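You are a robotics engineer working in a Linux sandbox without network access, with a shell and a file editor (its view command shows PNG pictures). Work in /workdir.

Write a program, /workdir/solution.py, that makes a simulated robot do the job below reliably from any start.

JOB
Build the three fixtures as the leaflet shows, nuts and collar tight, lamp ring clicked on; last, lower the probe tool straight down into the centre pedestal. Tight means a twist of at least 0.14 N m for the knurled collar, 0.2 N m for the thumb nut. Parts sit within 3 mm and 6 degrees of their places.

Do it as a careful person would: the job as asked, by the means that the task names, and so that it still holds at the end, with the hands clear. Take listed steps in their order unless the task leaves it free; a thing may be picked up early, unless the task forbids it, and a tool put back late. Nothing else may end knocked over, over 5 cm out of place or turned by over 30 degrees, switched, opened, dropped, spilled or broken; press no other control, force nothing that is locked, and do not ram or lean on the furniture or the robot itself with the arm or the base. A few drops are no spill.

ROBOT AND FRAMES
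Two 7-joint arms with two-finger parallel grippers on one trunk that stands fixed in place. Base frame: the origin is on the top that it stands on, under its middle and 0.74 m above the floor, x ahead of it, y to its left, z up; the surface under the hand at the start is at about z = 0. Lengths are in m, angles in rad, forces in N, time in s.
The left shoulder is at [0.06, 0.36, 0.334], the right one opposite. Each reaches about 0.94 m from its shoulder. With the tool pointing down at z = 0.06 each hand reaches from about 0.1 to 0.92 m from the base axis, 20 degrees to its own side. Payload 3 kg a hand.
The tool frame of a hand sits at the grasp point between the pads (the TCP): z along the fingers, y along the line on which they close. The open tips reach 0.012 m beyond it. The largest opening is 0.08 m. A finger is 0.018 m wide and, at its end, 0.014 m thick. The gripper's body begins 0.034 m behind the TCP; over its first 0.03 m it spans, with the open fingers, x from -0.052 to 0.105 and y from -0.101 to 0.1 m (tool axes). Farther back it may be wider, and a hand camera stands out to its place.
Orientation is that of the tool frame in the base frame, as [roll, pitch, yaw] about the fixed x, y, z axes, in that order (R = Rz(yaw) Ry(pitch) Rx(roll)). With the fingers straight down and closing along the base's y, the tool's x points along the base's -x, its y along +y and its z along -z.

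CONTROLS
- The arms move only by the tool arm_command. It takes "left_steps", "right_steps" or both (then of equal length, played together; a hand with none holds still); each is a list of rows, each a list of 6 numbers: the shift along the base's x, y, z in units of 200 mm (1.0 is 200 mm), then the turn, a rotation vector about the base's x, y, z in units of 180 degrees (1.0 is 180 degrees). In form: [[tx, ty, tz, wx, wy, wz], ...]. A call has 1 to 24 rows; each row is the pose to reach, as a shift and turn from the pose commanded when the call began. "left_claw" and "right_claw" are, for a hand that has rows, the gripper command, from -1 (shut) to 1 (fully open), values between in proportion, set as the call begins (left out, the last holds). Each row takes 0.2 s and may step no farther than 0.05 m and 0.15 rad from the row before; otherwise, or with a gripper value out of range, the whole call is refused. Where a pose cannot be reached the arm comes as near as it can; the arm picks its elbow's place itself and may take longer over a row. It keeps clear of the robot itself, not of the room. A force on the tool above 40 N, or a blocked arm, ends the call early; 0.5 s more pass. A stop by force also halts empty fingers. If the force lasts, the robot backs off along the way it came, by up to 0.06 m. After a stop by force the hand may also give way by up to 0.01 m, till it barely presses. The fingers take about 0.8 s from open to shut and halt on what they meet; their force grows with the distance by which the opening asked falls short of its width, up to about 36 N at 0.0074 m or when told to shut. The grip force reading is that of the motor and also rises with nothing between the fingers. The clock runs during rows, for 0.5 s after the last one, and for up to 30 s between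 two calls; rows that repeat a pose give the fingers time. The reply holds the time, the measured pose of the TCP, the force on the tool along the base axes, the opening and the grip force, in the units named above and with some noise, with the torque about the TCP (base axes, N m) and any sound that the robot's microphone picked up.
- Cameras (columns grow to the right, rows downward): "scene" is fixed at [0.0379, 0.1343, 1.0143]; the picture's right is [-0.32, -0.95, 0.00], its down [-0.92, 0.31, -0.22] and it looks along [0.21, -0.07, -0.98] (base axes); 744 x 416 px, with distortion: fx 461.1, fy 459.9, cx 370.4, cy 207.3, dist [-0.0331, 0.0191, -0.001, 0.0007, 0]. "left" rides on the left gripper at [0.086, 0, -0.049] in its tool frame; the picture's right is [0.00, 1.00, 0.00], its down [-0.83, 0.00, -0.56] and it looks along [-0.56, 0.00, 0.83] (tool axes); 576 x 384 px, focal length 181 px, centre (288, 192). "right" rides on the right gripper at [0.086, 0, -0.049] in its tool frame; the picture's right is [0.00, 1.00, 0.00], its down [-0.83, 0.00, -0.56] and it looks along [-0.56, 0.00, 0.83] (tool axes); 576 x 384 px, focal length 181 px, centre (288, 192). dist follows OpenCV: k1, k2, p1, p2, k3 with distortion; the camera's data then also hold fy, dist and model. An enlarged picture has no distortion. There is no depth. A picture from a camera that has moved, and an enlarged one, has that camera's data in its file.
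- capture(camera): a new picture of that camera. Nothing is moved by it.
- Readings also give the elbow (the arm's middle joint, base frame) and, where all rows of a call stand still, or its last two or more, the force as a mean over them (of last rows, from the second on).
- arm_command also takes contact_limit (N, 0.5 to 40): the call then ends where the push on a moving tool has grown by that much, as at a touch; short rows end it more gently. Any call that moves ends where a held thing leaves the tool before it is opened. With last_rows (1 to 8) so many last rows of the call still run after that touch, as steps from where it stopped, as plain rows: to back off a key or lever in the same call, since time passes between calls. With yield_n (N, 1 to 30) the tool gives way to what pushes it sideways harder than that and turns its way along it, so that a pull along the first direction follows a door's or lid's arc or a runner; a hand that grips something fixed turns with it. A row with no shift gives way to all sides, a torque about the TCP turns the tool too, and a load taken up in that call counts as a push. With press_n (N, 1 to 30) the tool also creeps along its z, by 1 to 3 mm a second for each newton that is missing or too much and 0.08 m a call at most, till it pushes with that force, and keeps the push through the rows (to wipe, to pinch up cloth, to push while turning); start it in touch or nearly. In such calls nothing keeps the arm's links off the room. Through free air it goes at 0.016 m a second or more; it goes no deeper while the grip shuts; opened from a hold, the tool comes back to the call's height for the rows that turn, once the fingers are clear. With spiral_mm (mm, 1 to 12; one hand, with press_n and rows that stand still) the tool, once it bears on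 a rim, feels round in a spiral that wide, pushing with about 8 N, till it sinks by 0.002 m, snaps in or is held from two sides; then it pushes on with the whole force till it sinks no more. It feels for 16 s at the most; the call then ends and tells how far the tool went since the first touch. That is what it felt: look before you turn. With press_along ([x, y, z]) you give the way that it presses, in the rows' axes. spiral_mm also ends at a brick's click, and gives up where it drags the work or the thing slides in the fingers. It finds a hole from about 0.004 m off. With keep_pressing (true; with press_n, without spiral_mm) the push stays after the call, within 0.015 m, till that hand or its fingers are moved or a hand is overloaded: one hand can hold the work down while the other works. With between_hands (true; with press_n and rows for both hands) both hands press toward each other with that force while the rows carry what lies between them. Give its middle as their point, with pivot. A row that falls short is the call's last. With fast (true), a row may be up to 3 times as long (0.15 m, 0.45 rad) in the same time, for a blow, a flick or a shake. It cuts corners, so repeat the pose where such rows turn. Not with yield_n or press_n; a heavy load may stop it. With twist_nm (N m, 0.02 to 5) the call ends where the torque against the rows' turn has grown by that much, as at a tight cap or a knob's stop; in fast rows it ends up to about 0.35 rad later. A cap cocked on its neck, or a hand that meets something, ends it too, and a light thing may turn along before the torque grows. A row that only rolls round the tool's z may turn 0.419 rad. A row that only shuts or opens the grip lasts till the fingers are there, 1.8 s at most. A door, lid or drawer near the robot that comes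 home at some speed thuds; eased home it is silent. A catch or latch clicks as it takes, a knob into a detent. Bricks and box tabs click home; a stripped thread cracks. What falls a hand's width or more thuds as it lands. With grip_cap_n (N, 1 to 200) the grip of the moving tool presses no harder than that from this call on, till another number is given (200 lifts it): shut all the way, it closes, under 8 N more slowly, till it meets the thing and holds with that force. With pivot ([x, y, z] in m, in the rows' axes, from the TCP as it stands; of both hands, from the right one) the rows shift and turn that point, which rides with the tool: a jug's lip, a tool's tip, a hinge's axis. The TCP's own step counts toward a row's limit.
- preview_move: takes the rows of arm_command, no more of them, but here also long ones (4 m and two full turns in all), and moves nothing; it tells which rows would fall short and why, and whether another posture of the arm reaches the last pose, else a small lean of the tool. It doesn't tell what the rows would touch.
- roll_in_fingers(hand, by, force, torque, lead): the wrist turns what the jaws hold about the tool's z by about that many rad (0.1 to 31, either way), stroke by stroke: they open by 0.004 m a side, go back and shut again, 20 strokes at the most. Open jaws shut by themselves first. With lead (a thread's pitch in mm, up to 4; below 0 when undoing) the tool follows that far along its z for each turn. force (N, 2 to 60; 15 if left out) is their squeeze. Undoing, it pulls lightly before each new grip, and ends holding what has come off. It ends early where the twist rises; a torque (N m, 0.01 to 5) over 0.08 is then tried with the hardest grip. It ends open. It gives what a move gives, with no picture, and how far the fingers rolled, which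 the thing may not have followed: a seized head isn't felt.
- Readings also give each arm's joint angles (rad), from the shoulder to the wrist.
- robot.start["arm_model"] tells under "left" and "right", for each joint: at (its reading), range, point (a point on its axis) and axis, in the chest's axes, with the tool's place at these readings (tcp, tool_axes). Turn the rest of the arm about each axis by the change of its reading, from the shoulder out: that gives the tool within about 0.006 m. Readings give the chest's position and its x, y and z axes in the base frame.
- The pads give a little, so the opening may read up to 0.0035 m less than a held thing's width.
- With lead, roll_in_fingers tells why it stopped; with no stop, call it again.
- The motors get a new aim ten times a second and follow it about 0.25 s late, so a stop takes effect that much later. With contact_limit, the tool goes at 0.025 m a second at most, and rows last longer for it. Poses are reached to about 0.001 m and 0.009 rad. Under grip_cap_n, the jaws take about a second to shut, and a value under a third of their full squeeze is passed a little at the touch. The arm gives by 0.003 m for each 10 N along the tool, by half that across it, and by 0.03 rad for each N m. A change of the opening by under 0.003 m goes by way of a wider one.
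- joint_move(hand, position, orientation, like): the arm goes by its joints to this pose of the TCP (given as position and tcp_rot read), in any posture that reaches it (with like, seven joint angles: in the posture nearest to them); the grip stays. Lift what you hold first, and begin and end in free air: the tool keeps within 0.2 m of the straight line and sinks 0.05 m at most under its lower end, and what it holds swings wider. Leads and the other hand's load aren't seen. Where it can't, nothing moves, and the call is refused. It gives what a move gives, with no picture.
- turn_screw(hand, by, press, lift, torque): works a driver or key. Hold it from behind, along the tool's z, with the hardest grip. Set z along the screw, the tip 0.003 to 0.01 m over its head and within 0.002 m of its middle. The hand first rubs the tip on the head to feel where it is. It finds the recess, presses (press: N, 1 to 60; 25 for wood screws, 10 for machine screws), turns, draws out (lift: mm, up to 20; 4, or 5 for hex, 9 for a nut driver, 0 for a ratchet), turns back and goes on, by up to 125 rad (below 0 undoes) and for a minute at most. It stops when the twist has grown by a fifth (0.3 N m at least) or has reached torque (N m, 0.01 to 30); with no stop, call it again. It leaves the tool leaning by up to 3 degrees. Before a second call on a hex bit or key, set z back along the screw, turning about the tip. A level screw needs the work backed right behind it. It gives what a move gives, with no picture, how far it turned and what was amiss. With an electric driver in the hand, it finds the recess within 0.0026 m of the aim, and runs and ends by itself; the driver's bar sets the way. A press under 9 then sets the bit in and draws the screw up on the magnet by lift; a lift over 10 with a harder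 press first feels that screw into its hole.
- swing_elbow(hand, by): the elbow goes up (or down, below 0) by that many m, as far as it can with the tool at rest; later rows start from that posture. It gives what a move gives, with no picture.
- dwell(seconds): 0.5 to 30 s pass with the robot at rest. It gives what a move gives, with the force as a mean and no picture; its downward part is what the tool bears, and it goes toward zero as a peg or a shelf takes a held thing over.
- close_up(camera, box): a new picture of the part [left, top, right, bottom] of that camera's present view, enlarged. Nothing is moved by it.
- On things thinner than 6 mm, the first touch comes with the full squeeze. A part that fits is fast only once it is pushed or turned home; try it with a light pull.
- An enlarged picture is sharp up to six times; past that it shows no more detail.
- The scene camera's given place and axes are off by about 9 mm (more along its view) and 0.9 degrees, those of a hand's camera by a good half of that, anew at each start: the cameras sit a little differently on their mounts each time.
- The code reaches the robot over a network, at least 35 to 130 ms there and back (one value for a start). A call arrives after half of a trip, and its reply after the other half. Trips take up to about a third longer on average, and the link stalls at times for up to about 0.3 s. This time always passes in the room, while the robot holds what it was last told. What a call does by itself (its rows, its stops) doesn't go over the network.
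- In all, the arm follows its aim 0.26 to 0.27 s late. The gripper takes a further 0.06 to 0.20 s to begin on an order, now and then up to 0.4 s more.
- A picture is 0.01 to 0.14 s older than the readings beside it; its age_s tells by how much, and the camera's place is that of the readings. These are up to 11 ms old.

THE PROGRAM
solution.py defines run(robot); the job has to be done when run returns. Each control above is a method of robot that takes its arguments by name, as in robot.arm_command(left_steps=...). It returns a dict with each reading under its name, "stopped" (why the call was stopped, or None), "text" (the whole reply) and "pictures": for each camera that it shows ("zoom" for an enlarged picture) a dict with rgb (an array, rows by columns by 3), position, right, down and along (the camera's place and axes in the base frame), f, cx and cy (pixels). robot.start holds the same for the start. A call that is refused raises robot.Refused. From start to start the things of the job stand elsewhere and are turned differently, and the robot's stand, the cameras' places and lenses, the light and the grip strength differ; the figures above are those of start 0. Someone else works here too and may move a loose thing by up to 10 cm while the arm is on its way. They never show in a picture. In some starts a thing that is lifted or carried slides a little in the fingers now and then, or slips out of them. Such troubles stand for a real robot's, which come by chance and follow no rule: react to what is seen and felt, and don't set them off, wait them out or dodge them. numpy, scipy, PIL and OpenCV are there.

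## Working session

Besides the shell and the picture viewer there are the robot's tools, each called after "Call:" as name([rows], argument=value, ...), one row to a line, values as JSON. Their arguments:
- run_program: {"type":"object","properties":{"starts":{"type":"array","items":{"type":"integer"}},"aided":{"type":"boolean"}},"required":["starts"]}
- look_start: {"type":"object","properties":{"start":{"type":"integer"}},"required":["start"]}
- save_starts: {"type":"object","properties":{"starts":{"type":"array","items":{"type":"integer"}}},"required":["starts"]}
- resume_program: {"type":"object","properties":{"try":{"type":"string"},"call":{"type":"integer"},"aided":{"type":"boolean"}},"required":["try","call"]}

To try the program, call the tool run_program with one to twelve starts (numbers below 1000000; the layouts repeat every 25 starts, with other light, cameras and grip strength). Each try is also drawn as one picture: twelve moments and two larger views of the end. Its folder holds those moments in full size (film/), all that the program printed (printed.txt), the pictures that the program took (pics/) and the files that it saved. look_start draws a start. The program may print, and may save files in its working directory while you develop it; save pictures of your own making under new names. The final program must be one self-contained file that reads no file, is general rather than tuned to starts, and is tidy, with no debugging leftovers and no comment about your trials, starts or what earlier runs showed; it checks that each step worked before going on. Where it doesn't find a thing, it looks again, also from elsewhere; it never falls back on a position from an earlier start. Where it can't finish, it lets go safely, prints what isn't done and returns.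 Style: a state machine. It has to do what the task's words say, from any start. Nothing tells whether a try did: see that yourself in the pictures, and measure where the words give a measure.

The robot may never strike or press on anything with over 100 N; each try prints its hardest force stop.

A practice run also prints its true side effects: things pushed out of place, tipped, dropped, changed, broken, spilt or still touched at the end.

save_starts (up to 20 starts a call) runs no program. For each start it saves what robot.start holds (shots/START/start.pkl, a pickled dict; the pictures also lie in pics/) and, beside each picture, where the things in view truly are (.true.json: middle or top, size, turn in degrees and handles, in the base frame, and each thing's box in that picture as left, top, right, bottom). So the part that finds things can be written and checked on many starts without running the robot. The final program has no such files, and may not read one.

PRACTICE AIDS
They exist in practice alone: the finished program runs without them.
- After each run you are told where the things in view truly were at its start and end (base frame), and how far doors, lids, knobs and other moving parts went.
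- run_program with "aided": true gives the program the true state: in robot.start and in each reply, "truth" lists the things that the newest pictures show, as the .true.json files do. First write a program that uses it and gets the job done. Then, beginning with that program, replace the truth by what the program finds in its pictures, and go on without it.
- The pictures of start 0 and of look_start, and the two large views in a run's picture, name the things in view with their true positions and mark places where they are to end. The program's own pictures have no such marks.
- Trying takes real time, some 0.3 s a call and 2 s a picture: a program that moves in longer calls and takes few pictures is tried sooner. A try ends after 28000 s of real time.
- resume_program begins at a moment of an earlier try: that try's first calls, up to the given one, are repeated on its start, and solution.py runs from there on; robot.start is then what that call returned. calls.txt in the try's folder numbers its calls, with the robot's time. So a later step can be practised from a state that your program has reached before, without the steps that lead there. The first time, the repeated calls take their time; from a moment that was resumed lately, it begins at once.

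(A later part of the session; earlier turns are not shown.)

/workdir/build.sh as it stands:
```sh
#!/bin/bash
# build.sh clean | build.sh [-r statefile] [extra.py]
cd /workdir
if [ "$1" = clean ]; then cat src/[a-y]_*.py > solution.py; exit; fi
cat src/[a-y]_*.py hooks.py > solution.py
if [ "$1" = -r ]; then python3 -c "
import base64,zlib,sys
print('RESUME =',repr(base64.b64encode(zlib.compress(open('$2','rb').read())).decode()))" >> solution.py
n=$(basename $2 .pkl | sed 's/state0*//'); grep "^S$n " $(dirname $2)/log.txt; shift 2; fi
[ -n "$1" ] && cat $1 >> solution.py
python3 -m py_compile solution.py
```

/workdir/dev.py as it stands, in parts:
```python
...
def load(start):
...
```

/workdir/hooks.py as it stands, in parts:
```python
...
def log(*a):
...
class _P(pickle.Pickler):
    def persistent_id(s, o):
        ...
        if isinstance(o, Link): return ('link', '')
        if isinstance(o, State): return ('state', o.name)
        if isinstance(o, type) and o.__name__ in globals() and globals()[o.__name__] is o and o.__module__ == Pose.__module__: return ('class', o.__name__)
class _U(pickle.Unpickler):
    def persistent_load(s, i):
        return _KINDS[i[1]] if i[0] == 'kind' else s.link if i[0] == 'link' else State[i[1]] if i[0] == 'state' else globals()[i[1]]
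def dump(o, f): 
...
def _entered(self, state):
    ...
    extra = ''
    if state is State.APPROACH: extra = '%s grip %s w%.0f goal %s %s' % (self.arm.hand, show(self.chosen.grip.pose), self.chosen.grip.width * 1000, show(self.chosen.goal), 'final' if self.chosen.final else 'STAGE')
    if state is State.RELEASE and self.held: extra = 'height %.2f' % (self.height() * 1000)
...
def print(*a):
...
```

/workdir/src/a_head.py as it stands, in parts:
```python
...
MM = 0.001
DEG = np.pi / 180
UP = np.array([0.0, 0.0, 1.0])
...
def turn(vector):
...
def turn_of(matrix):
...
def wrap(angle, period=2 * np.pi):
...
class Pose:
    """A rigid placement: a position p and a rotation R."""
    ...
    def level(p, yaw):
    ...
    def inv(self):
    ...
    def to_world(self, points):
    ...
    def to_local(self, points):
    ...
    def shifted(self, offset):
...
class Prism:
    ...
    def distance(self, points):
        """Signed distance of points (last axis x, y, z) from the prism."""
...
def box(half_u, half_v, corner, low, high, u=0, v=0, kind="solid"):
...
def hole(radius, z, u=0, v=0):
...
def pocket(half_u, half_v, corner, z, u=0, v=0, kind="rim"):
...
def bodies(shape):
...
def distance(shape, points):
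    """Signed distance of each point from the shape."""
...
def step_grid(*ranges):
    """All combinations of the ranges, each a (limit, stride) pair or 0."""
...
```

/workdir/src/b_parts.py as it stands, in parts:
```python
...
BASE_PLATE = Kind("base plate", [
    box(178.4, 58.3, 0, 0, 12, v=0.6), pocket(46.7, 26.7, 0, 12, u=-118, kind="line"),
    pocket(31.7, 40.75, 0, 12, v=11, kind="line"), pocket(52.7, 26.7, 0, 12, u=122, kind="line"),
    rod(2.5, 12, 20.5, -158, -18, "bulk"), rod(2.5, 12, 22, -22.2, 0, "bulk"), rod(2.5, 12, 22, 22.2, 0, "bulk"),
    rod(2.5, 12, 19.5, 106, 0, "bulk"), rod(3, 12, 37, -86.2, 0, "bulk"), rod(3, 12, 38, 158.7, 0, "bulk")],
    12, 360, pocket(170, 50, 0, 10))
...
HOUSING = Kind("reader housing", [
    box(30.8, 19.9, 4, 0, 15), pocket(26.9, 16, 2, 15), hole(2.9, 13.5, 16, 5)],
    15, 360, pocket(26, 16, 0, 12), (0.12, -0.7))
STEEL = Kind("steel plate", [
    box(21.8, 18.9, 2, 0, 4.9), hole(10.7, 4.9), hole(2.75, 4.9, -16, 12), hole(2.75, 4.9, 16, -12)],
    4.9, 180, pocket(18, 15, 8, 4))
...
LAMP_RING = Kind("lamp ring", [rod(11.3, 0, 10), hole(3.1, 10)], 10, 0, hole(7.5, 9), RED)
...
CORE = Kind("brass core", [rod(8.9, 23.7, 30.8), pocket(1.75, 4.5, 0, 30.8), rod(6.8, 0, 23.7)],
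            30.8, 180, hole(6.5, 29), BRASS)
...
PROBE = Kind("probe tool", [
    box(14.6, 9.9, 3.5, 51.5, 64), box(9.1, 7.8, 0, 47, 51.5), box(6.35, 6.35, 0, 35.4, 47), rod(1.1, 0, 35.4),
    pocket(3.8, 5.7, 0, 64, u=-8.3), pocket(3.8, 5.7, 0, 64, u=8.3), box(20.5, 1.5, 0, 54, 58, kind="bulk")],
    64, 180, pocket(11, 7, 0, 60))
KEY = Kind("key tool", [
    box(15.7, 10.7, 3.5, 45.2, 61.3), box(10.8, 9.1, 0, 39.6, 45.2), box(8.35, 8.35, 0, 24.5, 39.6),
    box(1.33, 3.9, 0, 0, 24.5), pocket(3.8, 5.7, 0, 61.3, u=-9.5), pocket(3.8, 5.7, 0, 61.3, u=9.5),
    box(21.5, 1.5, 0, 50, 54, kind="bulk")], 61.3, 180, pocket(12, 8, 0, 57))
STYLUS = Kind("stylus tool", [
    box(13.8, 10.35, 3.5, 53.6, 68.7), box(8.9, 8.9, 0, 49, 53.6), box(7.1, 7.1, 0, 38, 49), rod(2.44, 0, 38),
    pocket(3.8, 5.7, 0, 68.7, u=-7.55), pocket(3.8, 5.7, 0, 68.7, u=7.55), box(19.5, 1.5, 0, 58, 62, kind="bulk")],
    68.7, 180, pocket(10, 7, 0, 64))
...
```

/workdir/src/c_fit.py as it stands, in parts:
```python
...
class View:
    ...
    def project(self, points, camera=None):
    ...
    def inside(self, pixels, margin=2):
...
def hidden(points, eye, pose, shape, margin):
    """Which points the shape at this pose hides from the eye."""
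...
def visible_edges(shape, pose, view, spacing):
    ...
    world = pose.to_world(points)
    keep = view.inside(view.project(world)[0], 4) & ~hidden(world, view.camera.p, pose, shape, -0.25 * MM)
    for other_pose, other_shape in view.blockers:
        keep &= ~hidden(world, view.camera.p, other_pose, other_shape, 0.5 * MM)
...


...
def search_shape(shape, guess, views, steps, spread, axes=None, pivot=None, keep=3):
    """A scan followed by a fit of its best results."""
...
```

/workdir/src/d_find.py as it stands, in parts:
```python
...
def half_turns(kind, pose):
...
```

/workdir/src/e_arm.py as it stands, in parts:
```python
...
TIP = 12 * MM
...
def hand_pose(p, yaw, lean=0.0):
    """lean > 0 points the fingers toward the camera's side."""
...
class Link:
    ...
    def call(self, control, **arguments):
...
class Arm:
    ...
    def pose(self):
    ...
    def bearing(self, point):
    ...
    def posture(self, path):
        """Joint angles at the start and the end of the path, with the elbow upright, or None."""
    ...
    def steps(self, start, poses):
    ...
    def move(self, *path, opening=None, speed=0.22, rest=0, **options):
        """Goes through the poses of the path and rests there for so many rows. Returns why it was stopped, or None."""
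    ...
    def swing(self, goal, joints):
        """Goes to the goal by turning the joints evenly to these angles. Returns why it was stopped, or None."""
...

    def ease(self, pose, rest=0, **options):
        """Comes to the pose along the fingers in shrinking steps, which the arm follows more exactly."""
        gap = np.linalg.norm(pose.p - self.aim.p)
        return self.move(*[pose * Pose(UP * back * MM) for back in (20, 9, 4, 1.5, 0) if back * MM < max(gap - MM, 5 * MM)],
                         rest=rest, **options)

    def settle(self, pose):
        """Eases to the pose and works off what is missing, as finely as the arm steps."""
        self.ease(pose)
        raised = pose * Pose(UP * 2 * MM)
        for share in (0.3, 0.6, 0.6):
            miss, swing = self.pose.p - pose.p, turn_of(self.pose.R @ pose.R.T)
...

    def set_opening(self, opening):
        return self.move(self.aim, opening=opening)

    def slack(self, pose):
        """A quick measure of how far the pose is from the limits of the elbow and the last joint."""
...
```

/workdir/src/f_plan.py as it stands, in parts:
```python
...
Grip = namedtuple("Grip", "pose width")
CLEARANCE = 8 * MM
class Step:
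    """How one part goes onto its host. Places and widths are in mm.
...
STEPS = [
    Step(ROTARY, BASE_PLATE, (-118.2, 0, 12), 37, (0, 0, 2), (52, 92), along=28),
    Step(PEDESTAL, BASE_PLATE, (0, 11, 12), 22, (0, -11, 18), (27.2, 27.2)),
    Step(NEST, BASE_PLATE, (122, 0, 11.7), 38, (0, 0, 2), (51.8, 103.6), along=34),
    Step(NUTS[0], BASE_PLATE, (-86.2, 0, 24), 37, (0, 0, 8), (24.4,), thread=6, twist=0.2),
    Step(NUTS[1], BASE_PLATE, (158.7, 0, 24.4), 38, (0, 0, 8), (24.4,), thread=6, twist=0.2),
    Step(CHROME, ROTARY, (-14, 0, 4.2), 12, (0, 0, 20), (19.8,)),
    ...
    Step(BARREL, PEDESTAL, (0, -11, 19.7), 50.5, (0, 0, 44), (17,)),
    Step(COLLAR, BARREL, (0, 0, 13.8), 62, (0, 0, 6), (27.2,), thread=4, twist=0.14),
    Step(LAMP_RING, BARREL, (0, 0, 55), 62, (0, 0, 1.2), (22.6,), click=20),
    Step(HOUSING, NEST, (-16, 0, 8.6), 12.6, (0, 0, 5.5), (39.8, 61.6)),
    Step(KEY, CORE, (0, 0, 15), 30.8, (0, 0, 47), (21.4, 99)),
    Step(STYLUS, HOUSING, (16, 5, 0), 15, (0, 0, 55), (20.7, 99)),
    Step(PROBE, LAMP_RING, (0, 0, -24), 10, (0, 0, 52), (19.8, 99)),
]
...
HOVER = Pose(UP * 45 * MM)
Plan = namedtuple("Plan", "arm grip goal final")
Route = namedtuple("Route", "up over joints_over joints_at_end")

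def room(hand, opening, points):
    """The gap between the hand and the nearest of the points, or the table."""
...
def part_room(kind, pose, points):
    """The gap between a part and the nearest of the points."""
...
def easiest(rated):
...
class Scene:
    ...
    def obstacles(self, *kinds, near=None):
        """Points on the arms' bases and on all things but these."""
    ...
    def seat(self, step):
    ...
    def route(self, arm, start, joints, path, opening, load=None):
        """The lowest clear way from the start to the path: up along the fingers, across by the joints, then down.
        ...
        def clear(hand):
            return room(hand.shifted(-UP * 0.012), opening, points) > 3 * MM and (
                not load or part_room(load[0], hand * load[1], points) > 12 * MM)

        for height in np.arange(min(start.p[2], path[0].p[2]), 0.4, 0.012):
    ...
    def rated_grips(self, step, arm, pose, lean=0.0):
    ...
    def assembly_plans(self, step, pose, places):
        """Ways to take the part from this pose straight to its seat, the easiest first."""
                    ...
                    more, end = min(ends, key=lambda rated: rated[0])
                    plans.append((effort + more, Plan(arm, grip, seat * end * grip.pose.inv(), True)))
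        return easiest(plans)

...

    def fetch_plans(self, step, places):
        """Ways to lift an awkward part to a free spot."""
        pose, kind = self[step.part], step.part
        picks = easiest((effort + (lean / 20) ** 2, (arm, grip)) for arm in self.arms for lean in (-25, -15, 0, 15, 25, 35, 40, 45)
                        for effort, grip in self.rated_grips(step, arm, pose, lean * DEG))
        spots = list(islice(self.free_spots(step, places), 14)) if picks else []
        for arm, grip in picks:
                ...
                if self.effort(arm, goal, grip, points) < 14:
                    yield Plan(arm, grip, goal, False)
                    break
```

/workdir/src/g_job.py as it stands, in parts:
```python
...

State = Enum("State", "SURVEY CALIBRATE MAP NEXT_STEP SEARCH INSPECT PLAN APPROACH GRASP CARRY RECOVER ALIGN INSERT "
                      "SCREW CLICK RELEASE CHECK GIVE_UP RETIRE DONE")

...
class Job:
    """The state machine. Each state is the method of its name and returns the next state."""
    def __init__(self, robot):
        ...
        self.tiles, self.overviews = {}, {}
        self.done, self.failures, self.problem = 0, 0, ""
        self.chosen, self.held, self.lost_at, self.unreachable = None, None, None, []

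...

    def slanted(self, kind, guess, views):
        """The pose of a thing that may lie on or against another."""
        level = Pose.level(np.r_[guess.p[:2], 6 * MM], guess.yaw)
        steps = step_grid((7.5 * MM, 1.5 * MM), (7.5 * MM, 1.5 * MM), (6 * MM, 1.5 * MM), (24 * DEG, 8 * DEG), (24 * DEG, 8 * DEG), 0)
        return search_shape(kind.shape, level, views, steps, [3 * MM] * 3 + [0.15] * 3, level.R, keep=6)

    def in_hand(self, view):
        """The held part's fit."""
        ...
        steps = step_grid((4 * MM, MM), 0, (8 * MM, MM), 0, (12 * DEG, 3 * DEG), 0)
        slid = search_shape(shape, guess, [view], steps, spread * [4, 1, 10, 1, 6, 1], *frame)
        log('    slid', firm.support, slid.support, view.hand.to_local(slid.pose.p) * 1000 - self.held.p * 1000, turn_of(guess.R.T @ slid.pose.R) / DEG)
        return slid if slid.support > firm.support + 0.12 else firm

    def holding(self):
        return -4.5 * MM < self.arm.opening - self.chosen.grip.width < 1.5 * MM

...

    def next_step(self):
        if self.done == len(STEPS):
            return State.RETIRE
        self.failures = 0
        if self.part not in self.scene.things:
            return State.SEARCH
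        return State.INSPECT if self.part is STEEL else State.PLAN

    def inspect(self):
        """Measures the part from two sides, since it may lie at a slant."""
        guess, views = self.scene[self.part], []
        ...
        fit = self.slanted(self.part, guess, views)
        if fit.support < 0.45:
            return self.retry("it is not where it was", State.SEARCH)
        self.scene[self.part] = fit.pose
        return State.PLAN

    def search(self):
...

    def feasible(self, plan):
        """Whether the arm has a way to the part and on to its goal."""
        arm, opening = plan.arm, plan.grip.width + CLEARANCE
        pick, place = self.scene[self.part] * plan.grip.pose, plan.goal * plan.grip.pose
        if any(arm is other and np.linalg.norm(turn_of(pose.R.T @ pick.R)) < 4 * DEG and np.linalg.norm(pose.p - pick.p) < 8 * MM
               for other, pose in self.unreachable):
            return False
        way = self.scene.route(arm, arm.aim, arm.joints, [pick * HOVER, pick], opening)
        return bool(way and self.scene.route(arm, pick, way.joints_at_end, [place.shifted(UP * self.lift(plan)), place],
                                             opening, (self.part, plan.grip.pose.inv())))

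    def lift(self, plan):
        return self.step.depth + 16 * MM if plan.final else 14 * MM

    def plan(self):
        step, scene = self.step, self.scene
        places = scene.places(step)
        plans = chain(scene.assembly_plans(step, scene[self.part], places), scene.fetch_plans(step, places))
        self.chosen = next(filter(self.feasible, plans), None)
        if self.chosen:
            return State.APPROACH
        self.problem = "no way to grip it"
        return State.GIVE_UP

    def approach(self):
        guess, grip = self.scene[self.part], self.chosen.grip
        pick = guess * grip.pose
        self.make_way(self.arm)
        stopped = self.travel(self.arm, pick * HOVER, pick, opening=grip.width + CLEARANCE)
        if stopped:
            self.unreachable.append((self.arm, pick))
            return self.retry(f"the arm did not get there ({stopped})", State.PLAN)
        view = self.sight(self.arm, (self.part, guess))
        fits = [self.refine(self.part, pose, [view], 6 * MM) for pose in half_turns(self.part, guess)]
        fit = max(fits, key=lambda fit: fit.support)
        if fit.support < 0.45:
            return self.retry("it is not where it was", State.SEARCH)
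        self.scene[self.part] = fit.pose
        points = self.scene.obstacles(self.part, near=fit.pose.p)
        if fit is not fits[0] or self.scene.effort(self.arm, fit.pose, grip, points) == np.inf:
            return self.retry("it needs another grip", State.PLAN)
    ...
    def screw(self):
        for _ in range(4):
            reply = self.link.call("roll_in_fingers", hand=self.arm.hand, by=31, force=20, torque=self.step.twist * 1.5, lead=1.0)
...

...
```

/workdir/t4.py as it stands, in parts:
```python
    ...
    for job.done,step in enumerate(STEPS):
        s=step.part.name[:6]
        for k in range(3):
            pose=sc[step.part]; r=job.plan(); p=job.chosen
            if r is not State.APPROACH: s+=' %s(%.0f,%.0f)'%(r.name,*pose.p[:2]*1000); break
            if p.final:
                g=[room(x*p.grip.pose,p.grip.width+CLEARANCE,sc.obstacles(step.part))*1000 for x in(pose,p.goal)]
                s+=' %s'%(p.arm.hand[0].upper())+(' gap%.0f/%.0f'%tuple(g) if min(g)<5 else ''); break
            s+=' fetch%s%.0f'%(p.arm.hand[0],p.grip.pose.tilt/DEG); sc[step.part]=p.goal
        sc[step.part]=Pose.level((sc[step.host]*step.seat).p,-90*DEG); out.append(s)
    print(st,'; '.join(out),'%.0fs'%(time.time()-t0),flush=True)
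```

View /workdir/v/a.png

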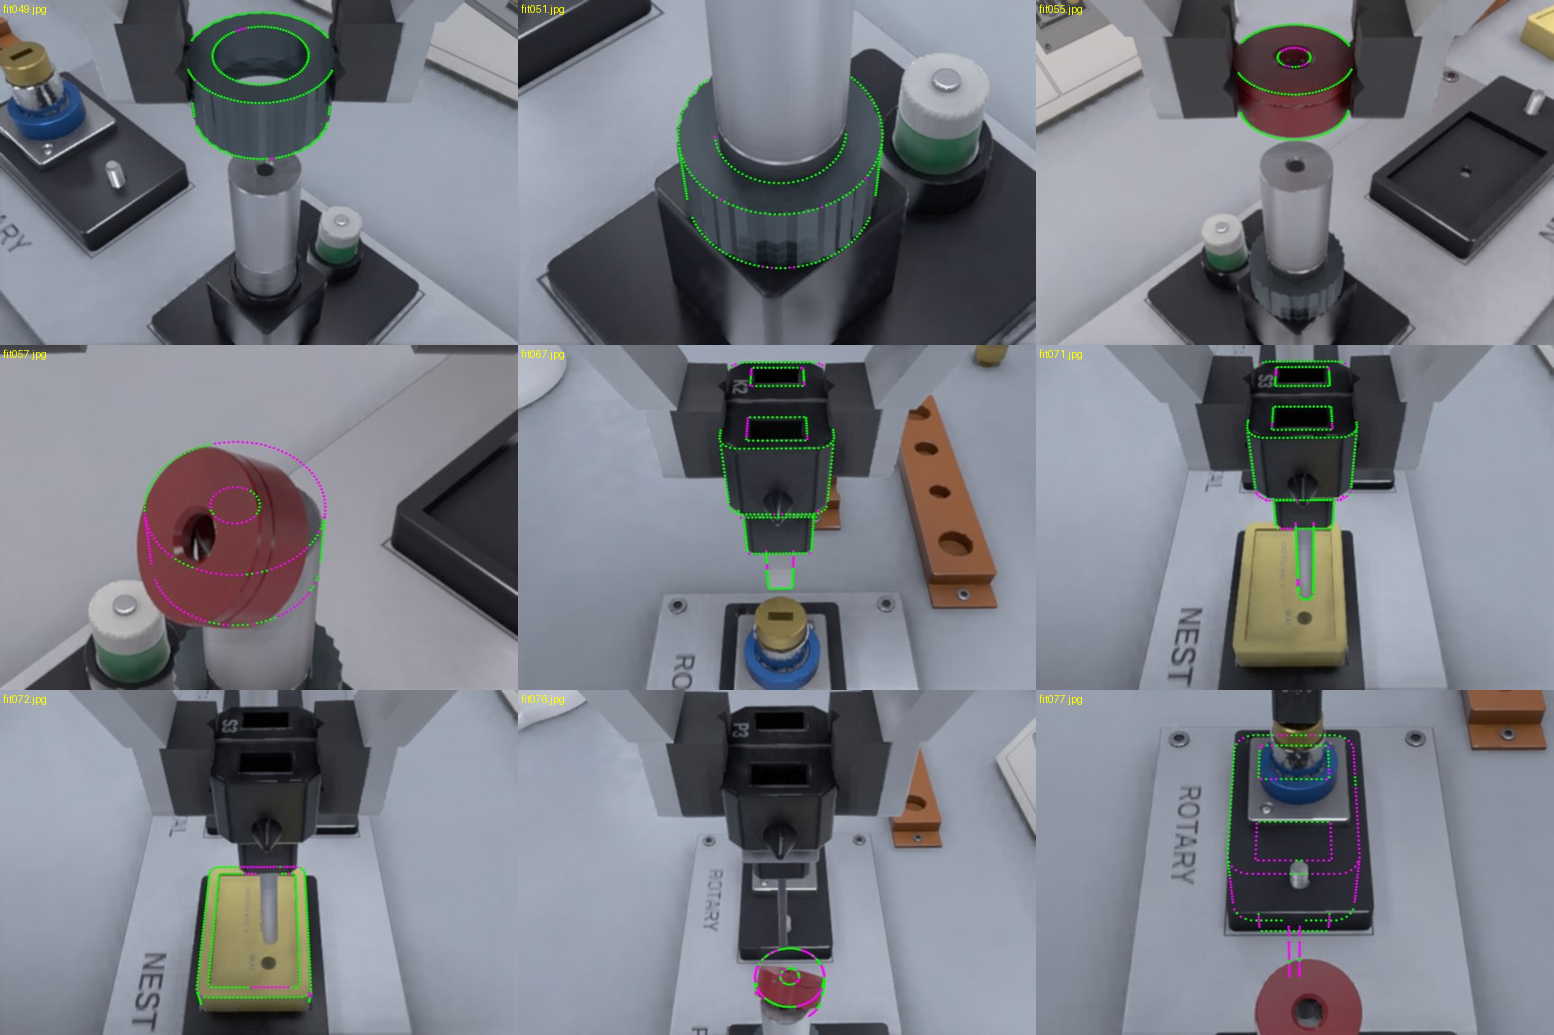

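```bash
cd /workdir && d=runs/026_start3; grep -E "FIT(58|59|61|62) " $d/log.txt; grep -E "FIT" $d/log.txt | awk '{k=$2" "$3" "$4; for(i=1;i<=NF;i++) if($i=="sup") s[k]=s[k]" "$(i+1)} END{for(k in s) print k":"s[k]}' | sort; python3 mont.py v/a.png 3 1 $d/fit058.jpg $d/fit059.jpg $d/fit075.jpg
```

```text
  FIT58 refine reader housing sup 0.91 n320 d=[ 0.24 -0.02 -0.42] (336.3 -327.6 -0.4 y-101.4 t0.2)
  FIT59 refine reader housing sup 0.91 n320 d=[ 0.24 -0.02 -0.42] (336.3 -327.6 -0.4 y78.6 t0.2)
  FIT61 refine reader housing sup 0.99 n303 d=[ 0.42 -0.11 -0.11] (190.1 -51.1 -0.8 y-90.0 t0.2)
  FIT62 refine reader housing sup 0.99 n303 d=[ 0.42 -0.11 -0.11] (190.1 -51.1 -0.8 y90.0 t0.2)
in_hand blue ring: 0.97
in_hand brass core: 0.95
in_hand chrome barrel: 0.72
in_hand green cell: 0.92
in_hand key tool: 0.87
in_hand knurled collar: 0.97
in_hand lamp ring: 0.91
in_hand nest base: 0.96
in_hand pedestal barrel: 0.95
in_hand pedestal block: 0.84
in_hand probe tool: 0.91
in_hand reader housing: 0.97
in_hand rotary base: 0.91
in_hand spring contact: 0.92
in_hand steel plate: 0.94
in_hand stylus tool: 0.88
refine blue ring: 0.98 1.00
refine brass core: 0.92 0.98 0.96
refine chrome barrel: 0.93 0.98 0.93 0.86
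refine green cell: 1.00 0.96
refine key tool: 0.86 0.87
refine knurled collar: 0.94 0.97
refine lamp ring: 1.00 1.00 0.95 0.36 0.54
refine nest base: 0.95 0.70 0.94 1.00 0.70 0.98 0.99
refine pedestal barrel: 0.95 0.98 0.95 0.94
refine pedestal block: 0.85 0.52 0.90 0.88 0.48 0.86 0.72 0.88 0.74
refine probe tool: 0.91 0.47
refine reader housing: 0.91 0.91 0.89 0.99 0.99 0.96 0.86
refine rotary base: 0.96 0.57 0.94 0.95 0.83
refine spring contact: 0.98 0.95
refine steel plate: 0.85 0.94
refine stylus tool: 0.89 0.92
slanted steel plate: 0.96
```

View /workdir/v/a.png

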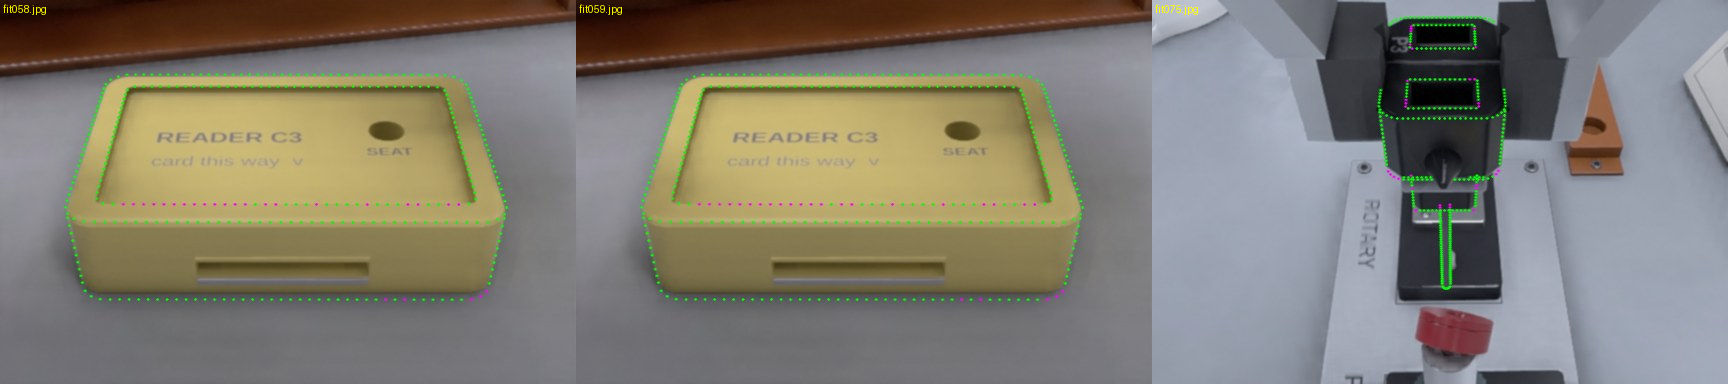

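```bash
cd /workdir && cat > x.py <<'E'
def run(robot):
    job=Job(robot); L,R=job.arms
    for a in job.arms: job.scene[BASE_PLATE]=Pose.level((0.31,-0.05,0),-90*DEG); a.move(a.pose.shifted(UP*0.03)); job.park(a)
    def at(a,r,b,z,off,lean): return hand_pose(a.base+[r*np.cos(b),r*np.sin(b),z],b+off,lean)
    def prev(a,poses):
        t=job.link.call('preview_move',**a.steps(a.aim,poses))['text']
        m=re.search(r'\(row (\d+): ([^;]*)',t)
        return (int(m.group(1))-1,m.group(2)) if m else (len(poses)-1,'ok')
    for b in (0,-40,-75,35):
        for off in (0,30,-30):
            s=at(L,0.3,b*DEG,0.14,off*DEG,40*DEG); L.swing(s,L.posture([s])[0]); out=[]
            for lean in (35,45):
                rs=np.arange(0.19,0.085,-0.005)
                k,why=prev(L,[at(L,0.26,b*DEG,0.07,off*DEG,lean*DEG),at(L,0.22,b*DEG,0.014,off*DEG,lean*DEG)]+[at(L,r,b*DEG,0.014,off*DEG,lean*DEG) for r in rs])
                out.append('lean %d fails at %.0f %s'%(lean,rs[max(k-2,0)]*1000,why))
            log('RES',b,off,out)
    s=at(L,0.33,0,0.2,0,40*DEG); L.swing(s,L.posture([s])[0]); job.park(L)
    for b in (-10,-40,-75):
        for yaw in (0,45,90,135):
            s=at(L,0.3,b*DEG,0.16,0,0); s=hand_pose(s.p if b<-20 else (0.33,0.27,0.16),yaw*DEG); q=R.posture([s])
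            if not q or R.swing(s,q[0]): log('RES no',b,yaw); continue
            rs=np.arange(0.25,0.095,-0.0075)
            k,why=prev(R,[hand_pose(at(L,r,b*DEG,z,0,0).p,yaw*DEG) for r,z in [(0.28,0.08),(0.26,0.014)]+[(r,0.014) for r in rs]])
            log('RES cross',b,yaw,'%.0f'%(rs[max(k-2,0)]*1000),why)
E
./build.sh x.py
```

```text
(no output)
```

Call:
run_program(starts=[3])

```text
start 3: the program ran to its end; ended at 71 s after 72 calls; force stops 0; side effects: none; picture: runs/027_start3/film.png
truly, at the start (base frame, m): rotary base middle [0.136, 0.098, 0.009], turned -124.0 degrees; steel plate middle [0.323, 0.257, 0.004], turned -94.0 degrees; chrome barrel middle [0.405, 0.288, 0.022], turned -90.0 degrees; blue ring middle [0.234, 0.194, 0.005], turned -59.0 degrees; brass core middle [0.405, 0.246, 0.02], turned -90.0 degrees; trial key tool middle [0.405, -0.325, 0.056], turned -90.0 degrees; pedestal block middle [0.318, -0.467, 0.02], turned -74.0 degrees; green cell middle [0.422, 0.374, 0.013], turned -102.0 degrees; spring contact middle [0.405, 0.204, 0.024], turned -90.0 degrees; pedestal barrel middle [0.405, 0.162, 0.035], turned -90.0 degrees; trial probe tool middle [0.405, -0.269, 0.047], turned -90.0 degrees; nest base middle [0.249, -0.306, 0.006], turned -98.0 degrees; reader housing middle [0.337, -0.328, 0.007], turned -101.0 degrees; trial stylus tool middle [0.405, -0.381, 0.047], turned -90.0 degrees; knurled collar middle [0.226, 0.26, 0.007], turned -88.0 degrees; lamp ring middle [0.297, 0.406, 0.005], turned -109.0 degrees
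truly, at the end (base frame, m): rotary base middle [0.136, 0.098, 0.009], turned -124.0 degrees; steel plate middle [0.323, 0.257, 0.004], turned -94.0 degrees; chrome barrel middle [0.405, 0.288, 0.022], turned -90.0 degrees; blue ring middle [0.234, 0.194, 0.005], turned -59.0 degrees; brass core middle [0.405, 0.246, 0.02], turned -90.0 degrees; trial key tool middle [0.405, -0.325, 0.056], turned -90.0 degrees; green cell middle [0.422, 0.374, 0.013], turned -102.0 degrees; spring contact middle [0.405, 0.204, 0.024], turned -90.0 degrees; pedestal barrel middle [0.405, 0.162, 0.035], turned -90.0 degrees; trial probe tool middle [0.405, -0.269, 0.047], turned -90.0 degrees; knurled collar middle [0.226, 0.26, 0.007], turned -88.0 degrees; lamp ring middle [0.297, 0.406, 0.005], turned -109.0 degrees; thumb nut middle [0.484, 0.379, 0.009], turned -77.0 degrees; thumb nut middle [0.463, -0.377, 0.009], turned -58.0 degrees
```

```bash
cd /workdir && grep -E "RES|REFUS|Error|File" $(ls -d runs/*_start* | tail -1)/log.txt | sed "s/the arm would meet the robot's/meet/g; s/ (1 is at the shoulder)//g" | cut -c1-200
```

```text
RES 0 0 ["lean 35 fails at 145 meet body", "lean 45 fails at 130 meet body"]
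RES 0 30 ["lean 35 fails at 145 meet body", "lean 45 fails at 130 meet body"]
RES 0 -30 ["lean 35 fails at 145 meet body", "lean 45 fails at 130 meet body"]
RES -40 0 ["lean 35 fails at 150 meet body", "lean 45 fails at 135 meet body"]
RES -40 30 ["lean 35 fails at 150 meet body", "lean 45 fails at 135 meet body"]
RES -40 -30 ["lean 35 fails at 150 meet body", "lean 45 fails at 135 meet body"]
RES -75 0 ["lean 35 fails at 150 meet body", "lean 45 fails at 130 meet body"]
RES -75 30 ["lean 35 fails at 145 meet body", "lean 45 fails at 135 meet body"]
RES -75 -30 ["lean 35 fails at 145 meet body", "lean 45 fails at 135 meet body"]
RES 35 0 ["lean 35 fails at 140 meet body", "lean 45 fails at 125 meet body"]
RES 35 30 ["lean 35 fails at 140 meet body", "lean 45 fails at 125 meet body"]
RES 35 -30 ["lean 35 fails at 140 meet body", "lean 45 fails at 125 meet body"]
RES cross -10 0 205 meet body
RES cross -10 45 175 meet body
RES cross -10 90 197 meet body
RES cross -10 135 145 the arm would meet the other arm
RES cross -40 0 167 meet body
RES cross -40 45 197 meet body
RES cross -40 90 175 meet body
RES cross -40 135 152 the arm would meet the other arm
RES cross -75 0 197 meet body
RES cross -75 45 182 meet body
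RES cross -75 90 152 meet body
RES cross -75 135 152 meet body
```

```bash
cd /workdir && python3 - <<'E'
p='src/c_fit.py'; s=open(p).read()
s=s.replace('''    keep = view.inside(view.project(world)[0], 4) & ~hidden(world, view.camera.p, pose, shape, -0.25 * MM)
''','''    recessed = np.array([prism.kind == "rim" for prism in shape])[owners] & (distance(shape, points) < -MM)
    keep = view.inside(view.project(world)[0], 4) & (recessed | ~hidden(world, view.camera.p, pose, shape, -0.25 * MM))
''')
open(p,'w').write(s)
p='src/b_parts.py'; s=open(p).read()
s=s.replace('''    box(30.8, 19.9, 4, 0, 15), pocket(26.9, 16, 2, 15), hole(2.9, 13.5, 16, 5)],
    15, 360''','''    box(30.8, 19.9, 4, 0, 14.4), pocket(26.9, 16, 2, 14.4), hole(2.9, 12.9, 16, 5)],
    14.4, 360''')
open(p,'w').write(s)

p='src/e_arm.py'; s=open(p).read()
s=s.replace('''    def set_opening(self''','''    def touch(self, pose, force):
        """Creeps toward the pose until it meets that force. Returns why it was stopped, or None."""
        return self.move(pose, speed=0.0125, contact_limit=force)

    def set_opening(self''')
s=s.replace('''    def ease(self, pose, rest=0, **options):
        """Comes to the pose along the fingers in shrinking steps, which the arm follows more exactly."""
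        gap = np.linalg.norm(pose.p - self.aim.p)
        return self.move(*[pose * Pose(UP * back * MM) for back in (20, 9, 4, 1.5, 0) if back * MM < max(gap - MM, 5 * MM)],
                         rest=rest, **options)

    def settle(self, pose):
        """Eases to the pose and works off what is missing, as finely as the arm steps."""
        self.ease(pose)
        raised = pose * Pose(UP * 2 * MM)
''','''    def settle(self, pose, above=UP):
        """Comes down to the pose in shrinking steps and works off what is missing, as finely as the arm steps."""
        gap = np.linalg.norm(pose.p - self.aim.p)
        self.move(*[pose.shifted(above * back * MM) for back in (20, 9, 4, 1.5, 0) if back * MM < max(gap - MM, 5 * MM)])
        raised = pose.shifted(above * 2 * MM)
''')
open(p,'w').write(s)

p='src/f_plan.py'; s=open(p).read()
s=s.replace('Step(STYLUS, HOUSING, (16, 5, 0), 15,','Step(STYLUS, HOUSING, (16, 5, 1.8), 14.4,').replace('Step(KEY, CORE, (0, 0, 15),','Step(KEY, CORE, (0, 0, 10.4),')
s=s.replace('Step(PROBE, LAMP_RING, (0, 0, -24)','Step(PROBE, LAMP_RING, (0, 0, -24.6)')
s=s.replace('37, (0, 0, 8), (24.4,), thread=6','37, (0, 0, 11), (24.4,), thread=6').replace('38, (0, 0, 8), (24.4,), thread=6','38, (0, 0, 11), (24.4,), thread=6')
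s=s.replace('(0, 0, 13.8), 62, (0, 0, 6), (27.2,), thread=4','(0, 0, 14.3), 62, (0, 0, 6), (27.2,), thread=4').replace('(22.6,), click=20','(22.6,), thread=2, click=20')
s=s.replace('''Plan = namedtuple("Plan", "arm grip goal final")
''','''Purpose = Enum("Purpose", "SEAT FETCH DRAG")
Plan = namedtuple("Plan", "arm grip goal purpose")
LEANS = np.array([-25, -15, 0, 15, 25, 35, 40, 45, 50, 55]) * DEG
''')
s=s.replace("seat * end * grip.pose.inv(), True)","seat * end * grip.pose.inv(), Purpose.SEAT)").replace("yield Plan(arm, grip, goal, False)","yield Plan(arm, grip, goal, Purpose.FETCH)")
s=s.replace('''            return room(hand.shifted(-UP * 0.012), opening, points) > 3 * MM and (
                not load or part_room(load[0], hand * load[1], points) > 12 * MM)
''','''            if load and min(part_room(load[0], hand * load[1], points), (hand * load[1]).p[2]) < 12 * MM:
                return False
            return room(hand.shifted(-UP * 0.012), opening, points) > 3 * MM
''')
s=s.replace('''        picks = easiest((effort + (lean / 20) ** 2, (arm, grip)) for arm in self.arms for lean in (-25, -15, 0, 15, 25, 35, 40, 45)
                        for effort, grip in self.rated_grips(step, arm, pose, lean * DEG))
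''','''        picks = easiest(self.picks(step, pose))
''')
s=s.replace('''    def fetch_plans(self''','''    def picks(self, step, pose):
        """Rated pairs of an arm and a grip, upright or leaning, that take the part at this pose."""
        return ((effort + (lean / (20 * DEG)) ** 2, (arm, grip)) for lean in LEANS for arm in self.arms
                for effort, grip in self.rated_grips(step, arm, pose, lean))

    def fetch_plans(self''')
s=s.rstrip('\n')+'''

    def presses(self, kind, arm):
        """Poses of the shut hand with the edge of its fingertips on the part, near its middle and low down first."""
        thing, rated = self.things[kind], []
        for spot in step_grid((0.024, 0.006), (0.024, 0.006), 0):
            under = [prism.high for prism in bodies(kind.shape) if prism.distance(spot + UP * (prism.high + prism.low) / 2) < -2 * MM]
            for yaw, lean in step_grid((30 * DEG, 15 * DEG), (10 * DEG, 5 * DEG)) + [arm.bearing(thing.pose.p), 45 * DEG] if under else ():
                hand = hand_pose(thing.pose.to_world(spot + UP * max(under)), yaw, lean) * Pose((-7.5 * MM, 0, 11 * MM))
                rated.append((np.linalg.norm(spot) + max(under) + 0.02 * abs(yaw - arm.bearing(thing.pose.p)), hand))
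        return [hand for hand in easiest(rated) if arm.slack(hand) > 0 and room(hand.shifted(UP * 3 * MM), 0, thing.points) > 0]

    def drag_plans(self, step):
        """Ways to slide a part that cannot be gripped to a place where it can."""
        pose, kind = self[step.part], step.part
        arm = min(self.arms, key=lambda arm: np.linalg.norm(pose.p - arm.base))
        points = self.obstacles(kind, near=pose.p)
        presses = [hand for hand in self.presses(kind, arm) if room(hand.shifted(-UP * 3 * MM), 0, points) > 2 * MM][:60]
        loose = points[np.linalg.norm((points - arm.base)[:, :2], axis=1) > 0.101]
        least = min(part_room(kind, pose, loose) - MM, 8 * MM)
        for length in np.arange(0.04, 0.17, 0.02) if presses else ():
            for way in sorted(range(-100, 101, 20), key=abs):
                shift = turn(UP * (arm.bearing(pose.p) + way * DEG))[:, 0] * length
                lane = np.linspace(0, 1, 7)[1:, None] * shift
                if (all(part_room(kind, pose.shifted(offset), loose) > least for offset in lane)
                        and any(effort < 12 for effort, _ in self.picks(step, pose.shifted(shift)))):
                    for hand in presses:
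                        if all(arm.slack(hand.shifted(offset)) > 0 and room(hand.shifted(offset - UP * 3 * MM), 0, points) > 2 * MM
                               for offset in lane):
                            yield Plan(arm, Grip(pose.inv() * hand, -CLEARANCE), pose.shifted(shift), Purpose.DRAG)
                            break


'''
open(p,'w').write(s)

p='src/g_job.py'; s=open(p).read()
s=s.replace('APPROACH GRASP CARRY RECOVER ALIGN INSERT "\n                      "SCREW','APPROACH DRAG GRASP CARRY RECOVER "\n                      "ALIGN INSERT SCREW')
a=s.index('    def slanted(self'); b=s.index('    def in_hand(self')
s=s[:a]+'''    def slanted(self, kind, guess, views):
        """The pose of a thing that may lie on or against another."""
        level = Pose.level(guess.p + UP * 6 * MM, guess.yaw)
        steps = step_grid((7.5 * MM, 1.5 * MM), (7.5 * MM, 1.5 * MM), (6 * MM, 1.5 * MM), (24 * DEG, 8 * DEG), (24 * DEG, 8 * DEG), 0)
        return search_shape(kind.shape, level, views, steps, [3 * MM] * 3 + [0.15] * 3, level.R, keep=6)

'''+s[b:]
s=s.replace('''        return slid if slid.support > firm.support + 0.12 else firm
''','''        return slid if slid.support > firm.support + 0.25 else firm
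''').replace("spread * [4, 1, 10, 1, 6, 1]","spread * [2, 1, 10, 1, 6, 1]")
s=s.replace('''    def holding(self):''','''    def convincing(self, fit):
        """Whether a close look confirms a pose. Less is asked after each setback, as the light may be poor."""
        return fit.support > max(0.74 - 0.05 * self.failures, 0.55)

    def holding(self):''')
a=s.index('    def next_step(self')
s=s[:a]+'''    def next_step(self):
        if self.done == len(STEPS):
            return State.RETIRE
        self.failures, self.unreachable = 0, []
        self.fastened = not (self.step.twist or self.step.click)
        if self.part not in self.scene.things:
            return State.SEARCH
        return State.INSPECT if self.part is STEEL else State.PLAN

'''+s[s.index('    def inspect(self'):]
s=s.replace('''        if fit.support < 0.45:
            return self.retry("it is not where it was", State.SEARCH)
        self.scene[self.part] = fit.pose
        return State.PLAN
''','''        if not self.convincing(fit):
            return self.retry("it is not where it was", State.SEARCH)
        self.scene[self.part] = fit.pose
        return State.PLAN
''')
a=s.index('    def feasible(self')
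s=s[:a]+'''    def feasible(self, plan):
        """Whether the arm has a way to the part and on to its goal."""
        arm, opening = plan.arm, plan.grip.width + CLEARANCE
        pick, place = self.scene[self.part] * plan.grip.pose, plan.goal * plan.grip.pose
        if any(arm is other and np.linalg.norm(turn_of(pose.R.T @ pick.R)) < 4 * DEG and np.linalg.norm(pose.p - pick.p) < 8 * MM
               for other, pose in self.unreachable):
            return False
        way = self.scene.route(arm, arm.aim, arm.joints, self.descent(plan), opening)
        return bool(way and (plan.purpose is Purpose.DRAG or self.scene.route(
            arm, pick, way.joints_at_end, [place.shifted(UP * self.lift(plan)), place], opening, (self.part, plan.grip.pose.inv()))))

    def descent(self, plan):
        pick = self.scene[self.part] * plan.grip.pose
        return [pick * HOVER, pick] + [plan.goal * plan.grip.pose] * (plan.purpose is Purpose.DRAG)

    def lift(self, plan):
        return self.step.depth + 16 * MM if plan.purpose is Purpose.SEAT else 14 * MM

    def seated(self, pose):
        error = self.scene.seat(self.step).inv() * pose
        swing = abs(wrap(error.yaw, self.part.period)) if self.part.period else 0
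        return np.linalg.norm(error.p) < 2.3 * MM and max(swing, error.tilt) < 4.5 * DEG

    def plan(self):
        step, scene = self.step, self.scene
        if self.fastened and self.seated(scene[self.part]):
            self.done += 1
            return State.NEXT_STEP
        places = scene.places(step)
        plans = chain(scene.assembly_plans(step, scene[self.part], places), scene.fetch_plans(step, places), scene.drag_plans(step))
        self.chosen = next(filter(self.feasible, plans), None)
        if self.chosen:
            return State.APPROACH
        self.problem = "there is no way to grip it"
        return State.GIVE_UP

    def approach(self):
        guess, grip = self.scene[self.part], self.chosen.grip
        self.make_way(self.arm)
        stopped = self.travel(self.arm, *self.descent(self.chosen), opening=grip.width + CLEARANCE)
        if stopped:
            self.unreachable.append((self.arm, guess * grip.pose))
            return self.retry(f"the arm did not get there ({stopped})", State.PLAN)
        view = self.sight(self.arm, (self.part, guess))
        fits = [self.refine(self.part, pose, [view], 6 * MM) for pose in half_turns(self.part, guess)]
        fit = max(fits, key=lambda fit: fit.support)
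        if not self.convincing(fit):
            return self.retry("it is not where it was", State.SEARCH)
        self.scene[self.part] = fit.pose
        points = self.scene.obstacles(self.part, near=fit.pose.p)
        if fit is not fits[0] or self.scene.effort(self.arm, fit.pose, grip, points) == np.inf:
            return self.retry("it needs another grip", State.PLAN)
        return State.DRAG if self.chosen.purpose is Purpose.DRAG else State.GRASP

    def drag(self):
        arm, pose = self.arm, self.scene[self.part]
        start, shift = pose * self.chosen.grip.pose, (self.chosen.goal.p - pose.p) * [1, 1, 0]
        arm.settle(start.shifted(UP * 4 * MM), start.R[:, 2])
        arm.touch(start.shifted(-UP * 6 * MM), 3)
        stopped = arm.move(arm.aim.shifted(shift), speed=0.03, press_n=5, press_along=[0, 0, -1])
        self.scene[self.part] = pose.shifted((arm.pose.p - start.p) * [1, 1, 0])
        arm.move(arm.aim.shifted(UP * 8 * MM), arm.aim.shifted(UP * 8 * MM) * HOVER, speed=0.08, rest=2)
        return self.retry("it could not be slid", State.SEARCH) if stopped else State.CHECK

    def grasp(self):
        arm, grip = self.arm, self.chosen.grip
        hand = self.scene[self.part] * grip.pose
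        arm.settle(hand * Pose(UP * (self.part.height + TIP + 3 * MM - grip.pose.p[2]) / grip.pose.R[2, 2]), hand.R[:, 2])
        if arm.touch(hand, 6):
            arm.move(hand * HOVER, speed=0.1)
            return self.retry("the fingers met something on their way down", State.APPROACH)
        arm.set_opening(0)
        if not self.holding():
            arm.set_opening(grip.width + CLEARANCE)
            arm.move(hand * HOVER, speed=0.1)
            return self.retry("the fingers did not close on it", State.APPROACH)
        self.held = grip.pose.inv().shifted(arm.pose.to_local(hand.p) * [1, 0, 1])
        return State.CARRY

    def carry(self):
        place = self.chosen.goal * self.held.inv()
        if self.travel(self.arm, place.shifted(UP * self.lift(self.chosen)), place) or not self.holding():
            return State.RECOVER
        if self.chosen.purpose is Purpose.SEAT:
            return State.ALIGN
        self.arm.touch(place.shifted(-UP * 4 * MM), 3)
        return State.RELEASE

    def recover(self):
        """After a carry that went wrong: takes the part back, or looks for it if it has left the fingers."""
        arm = self.arm
        if self.holding():
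            self.unreachable.append((arm, self.scene[self.part] * self.chosen.grip.pose))
            self.chosen = self.chosen._replace(goal=self.scene[self.part], purpose=Purpose.FETCH)
            return self.retry("the way was blocked", State.CARRY)
        self.lost_at, self.held = (arm.pose * self.held).p * [1, 1, 0], None
        arm.move(arm.pose * HOVER, speed=0.1)
        return self.retry("it slipped out of the fingers", State.SEARCH)

    # ------------------------------------------------------------ putting it in

    def align(self):
        """Measures the held part and its host in one picture."""
        step, arm, goal = self.step, self.arm, self.chosen.goal
        host = self.scene[step.host]
        on_plate = step.host is BASE_PLATE
        view = self.sight(arm, (self.part, arm.pose * self.held), (self.part, goal) if on_plate else (step.host, host))
        held = self.in_hand(view)
        self.held = view.hand.inv() * held.pose
        if not on_plate:
            fit = self.refine(step.host, host, [view], MM, [(held.pose, self.part.shape)])
            if fit.support > 0.55:
                self.scene[step.host] = fit.pose
        self.chosen = self.chosen._replace(goal=Pose(self.scene.seat(step).p, goal.R))
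        return State.INSERT

    def height(self):
        """How far the held part is above its goal."""
        return (self.arm.pose * self.held).p[2] - self.chosen.goal.p[2]

    def insert(self):
        step, arm = self.step, self.arm
        seated, allowed = self.chosen.goal * self.held.inv(), step.thread + 2.2 * MM
        arm.settle(seated.shifted(UP * (step.depth + 1.5 * MM)))
        arm.touch(seated.shifted(-UP * 6 * MM), 7)
        before = np.inf
        while self.holding() and allowed < self.height() < before - 1.5 * MM:
            before = self.height()
            arm.move(arm.aim, rest=2, press_n=10, press_along=[0, 0, -1], spiral_mm=min(2 + self.failures, 4))
        if not self.holding():
            return State.RECOVER
        if self.height() > allowed:
            arm.move(arm.aim.shifted(UP * (self.lift(self.chosen) - self.height())), speed=0.04, rest=2)
            return self.retry("it did not go in", State.ALIGN)
        return State.SCREW if step.twist else State.CLICK if step.click else State.RELEASE

    def screw(self):
        for _ in range(5):
            reply = self.link.call("roll_in_fingers", hand=self.arm.hand, by=31, force=20, torque=self.step.twist * 1.5, lead=1.0)
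            self.arm.aim = self.arm.pose
            if reply["stopped"] or "stopped:" in reply["text"]:
                break
        self.fastened = "rose to the torque" in reply["text"]
        return State.RELEASE

    def click(self):
        self.arm.move(self.arm.aim, rest=10, press_n=self.step.click)
        self.fastened = True
        return State.RELEASE

    def release(self):
        arm, goal = self.arm, self.chosen.goal
        self.scene[self.part] = Pose(np.r_[(arm.pose * self.held).p[:2], goal.p[2]], goal.R)
        self.held = None
        arm.set_opening(max(self.chosen.grip.width + CLEARANCE, arm.opening))
        arm.move(arm.pose * HOVER, speed=0.08, rest=2)
        return State.CHECK

    def check(self):
        """Looks at the part where it was left."""
        guess, purpose = self.scene[self.part], self.chosen.purpose
        fit = self.refine(self.part, guess, [self.sight(self.arm, (self.part, guess))], (9 if purpose is Purpose.DRAG else 3) * MM)
        if not self.convincing(fit):
            return self.retry("it is not where it was left", State.INSPECT if purpose is Purpose.SEAT else State.SEARCH)
        self.scene[self.part] = fit.pose
        if purpose is Purpose.SEAT and not (self.fastened and self.seated(fit.pose)):
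            return self.retry("it is not firmly in its place", State.INSPECT)
        return State.PLAN

    # ------------------------------------------------------------ ending

    def give_up(self):
        """Puts back what the hand holds, and tells what is left to do."""
        if self.held and self.holding():
            place = self.scene[self.part] * self.held.inv()
            self.travel(self.arm, place.shifted(UP * 14 * MM))
            self.arm.touch(self.arm.aim.shifted(-UP * (self.arm.aim * self.held).p[2]), 3)
            self.arm.set_opening(self.chosen.grip.width + CLEARANCE)
        self.held = None
        print(f"Stopped at the {self.part.name}: {self.problem}.")
        print("Not done:", ", ".join(step.part.name for step in STEPS[self.done:]))
        return State.RETIRE

    def retire(self):
        for arm in self.arms:
            self.park(arm)
        return State.DONE


def run(robot):
    Job(robot).run()
'''
s=s.replace("self.done, self.failures, self.problem = 0, 0, \"\"","self.done, self.failures, self.fastened, self.problem = 0, 0, False, \"\"")
open(p,'w').write(s)
p='hooks.py'; s=open(p).read()
s=s.replace("'final' if self.chosen.final else 'STAGE'","self.chosen.purpose.name")
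s=s.replace("        if isinstance(o, State): return ('state', o.name)\n","        if isinstance(o, State): return ('state', o.name)\n        if isinstance(o, Purpose): return ('purpose', o.name)\n")
s=s.replace("State[i[1]] if i[0] == 'state' else","State[i[1]] if i[0] == 'state' else Purpose[i[1]] if i[0] == 'purpose' else")
open(p,'w').write(s)
p='t4.py'; s=open(p).read()
s=s.replace("if p.final:","if p.purpose is Purpose.SEAT:").replace("s+=' fetch%s%.0f'%(p.arm.hand[0],p.grip.pose.tilt/DEG)","s+=' %s-%s%.0f'%(p.purpose.name.lower(),p.arm.hand[0],p.grip.pose.tilt/DEG)+(str(((p.goal.p-pose.p)[:2]*1000).round()) if p.purpose is Purpose.DRAG else '')").replace("range(3)","range(4)")
s=s.replace("out.append(s)","(len(s)>9 or time.time()-t1>4) and out.append(s+' %.0fs'%(time.time()-t1))").replace("s=step.part.name[:6]","s=step.part.name[:6]; t1=time.time()")
open(p,'w').write(s)
E
echo 'del STEPS[3:5]' > x.py; ./build.sh x.py; export OPENBLAS_NUM_THREADS=1; (python3 t4.py 0 1 2  & python3 t4.py 6 7 10; wait)
```

```text
0 pedest fetch-r45 R 5s; second fetch-r15 L 10s; steel  fetch-r0 L 3s; blue r drag-l50[ 38. -12.] R 4s; knurle R gap20/4 2s; lamp r fetch-l15 L 5s; reader fetch-l15 R 5s 45s
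6 pedest fetch-r35 R 3s; nest b drag-r35[ 3. 40.] fetch-l25 L 13s; second fetch-r15 L 6s; steel  drag-l39[ 9. 39.] R gap5/11 11s; blue r drag-l50[ 33. -23.] R 4s; green  fetch-l25 L 3s; knurle R gap15/4 1s; lamp r fetch-l15 L 5s; reader fetch-l15 R 6s 59s
1 pedest fetch-r40 R 4s; nest b drag-r35[-7. 39.] L 10s; second fetch-r0 L 7s; blue r R gap5/9 1s; knurle R gap20/4 1s; reader fetch-l15 R 4s 36s
7 pedest fetch-r25 L 3s; nest b drag-r50[18. 57.] fetch-l25 L 14s; second fetch-r25 L 8s; steel  GIVE_UP(348,204) 8s; blue r fetch-r25 L 10s; knurle R gap20/4 1s; lamp r drag-l50[39.  8.] R 2s; reader fetch-l0 R 3s 56s
2 pedest fetch-r40 R 3s; nest b drag-r40[20. 35.] L 8s; second fetch-r15 L 6s; steel  GIVE_UP(325,172) 7s; blue r drag-l50[ 36. -18.] R 7s; knurle R gap20/4 1s; reader fetch-r25 R 3s 46s
10 pedest fetch-r55 R 2s; second fetch-r0 L 7s; steel  fetch-r0 L 4s; knurle R gap20/4 1s; reader fetch-r35 R 3s 26s
```

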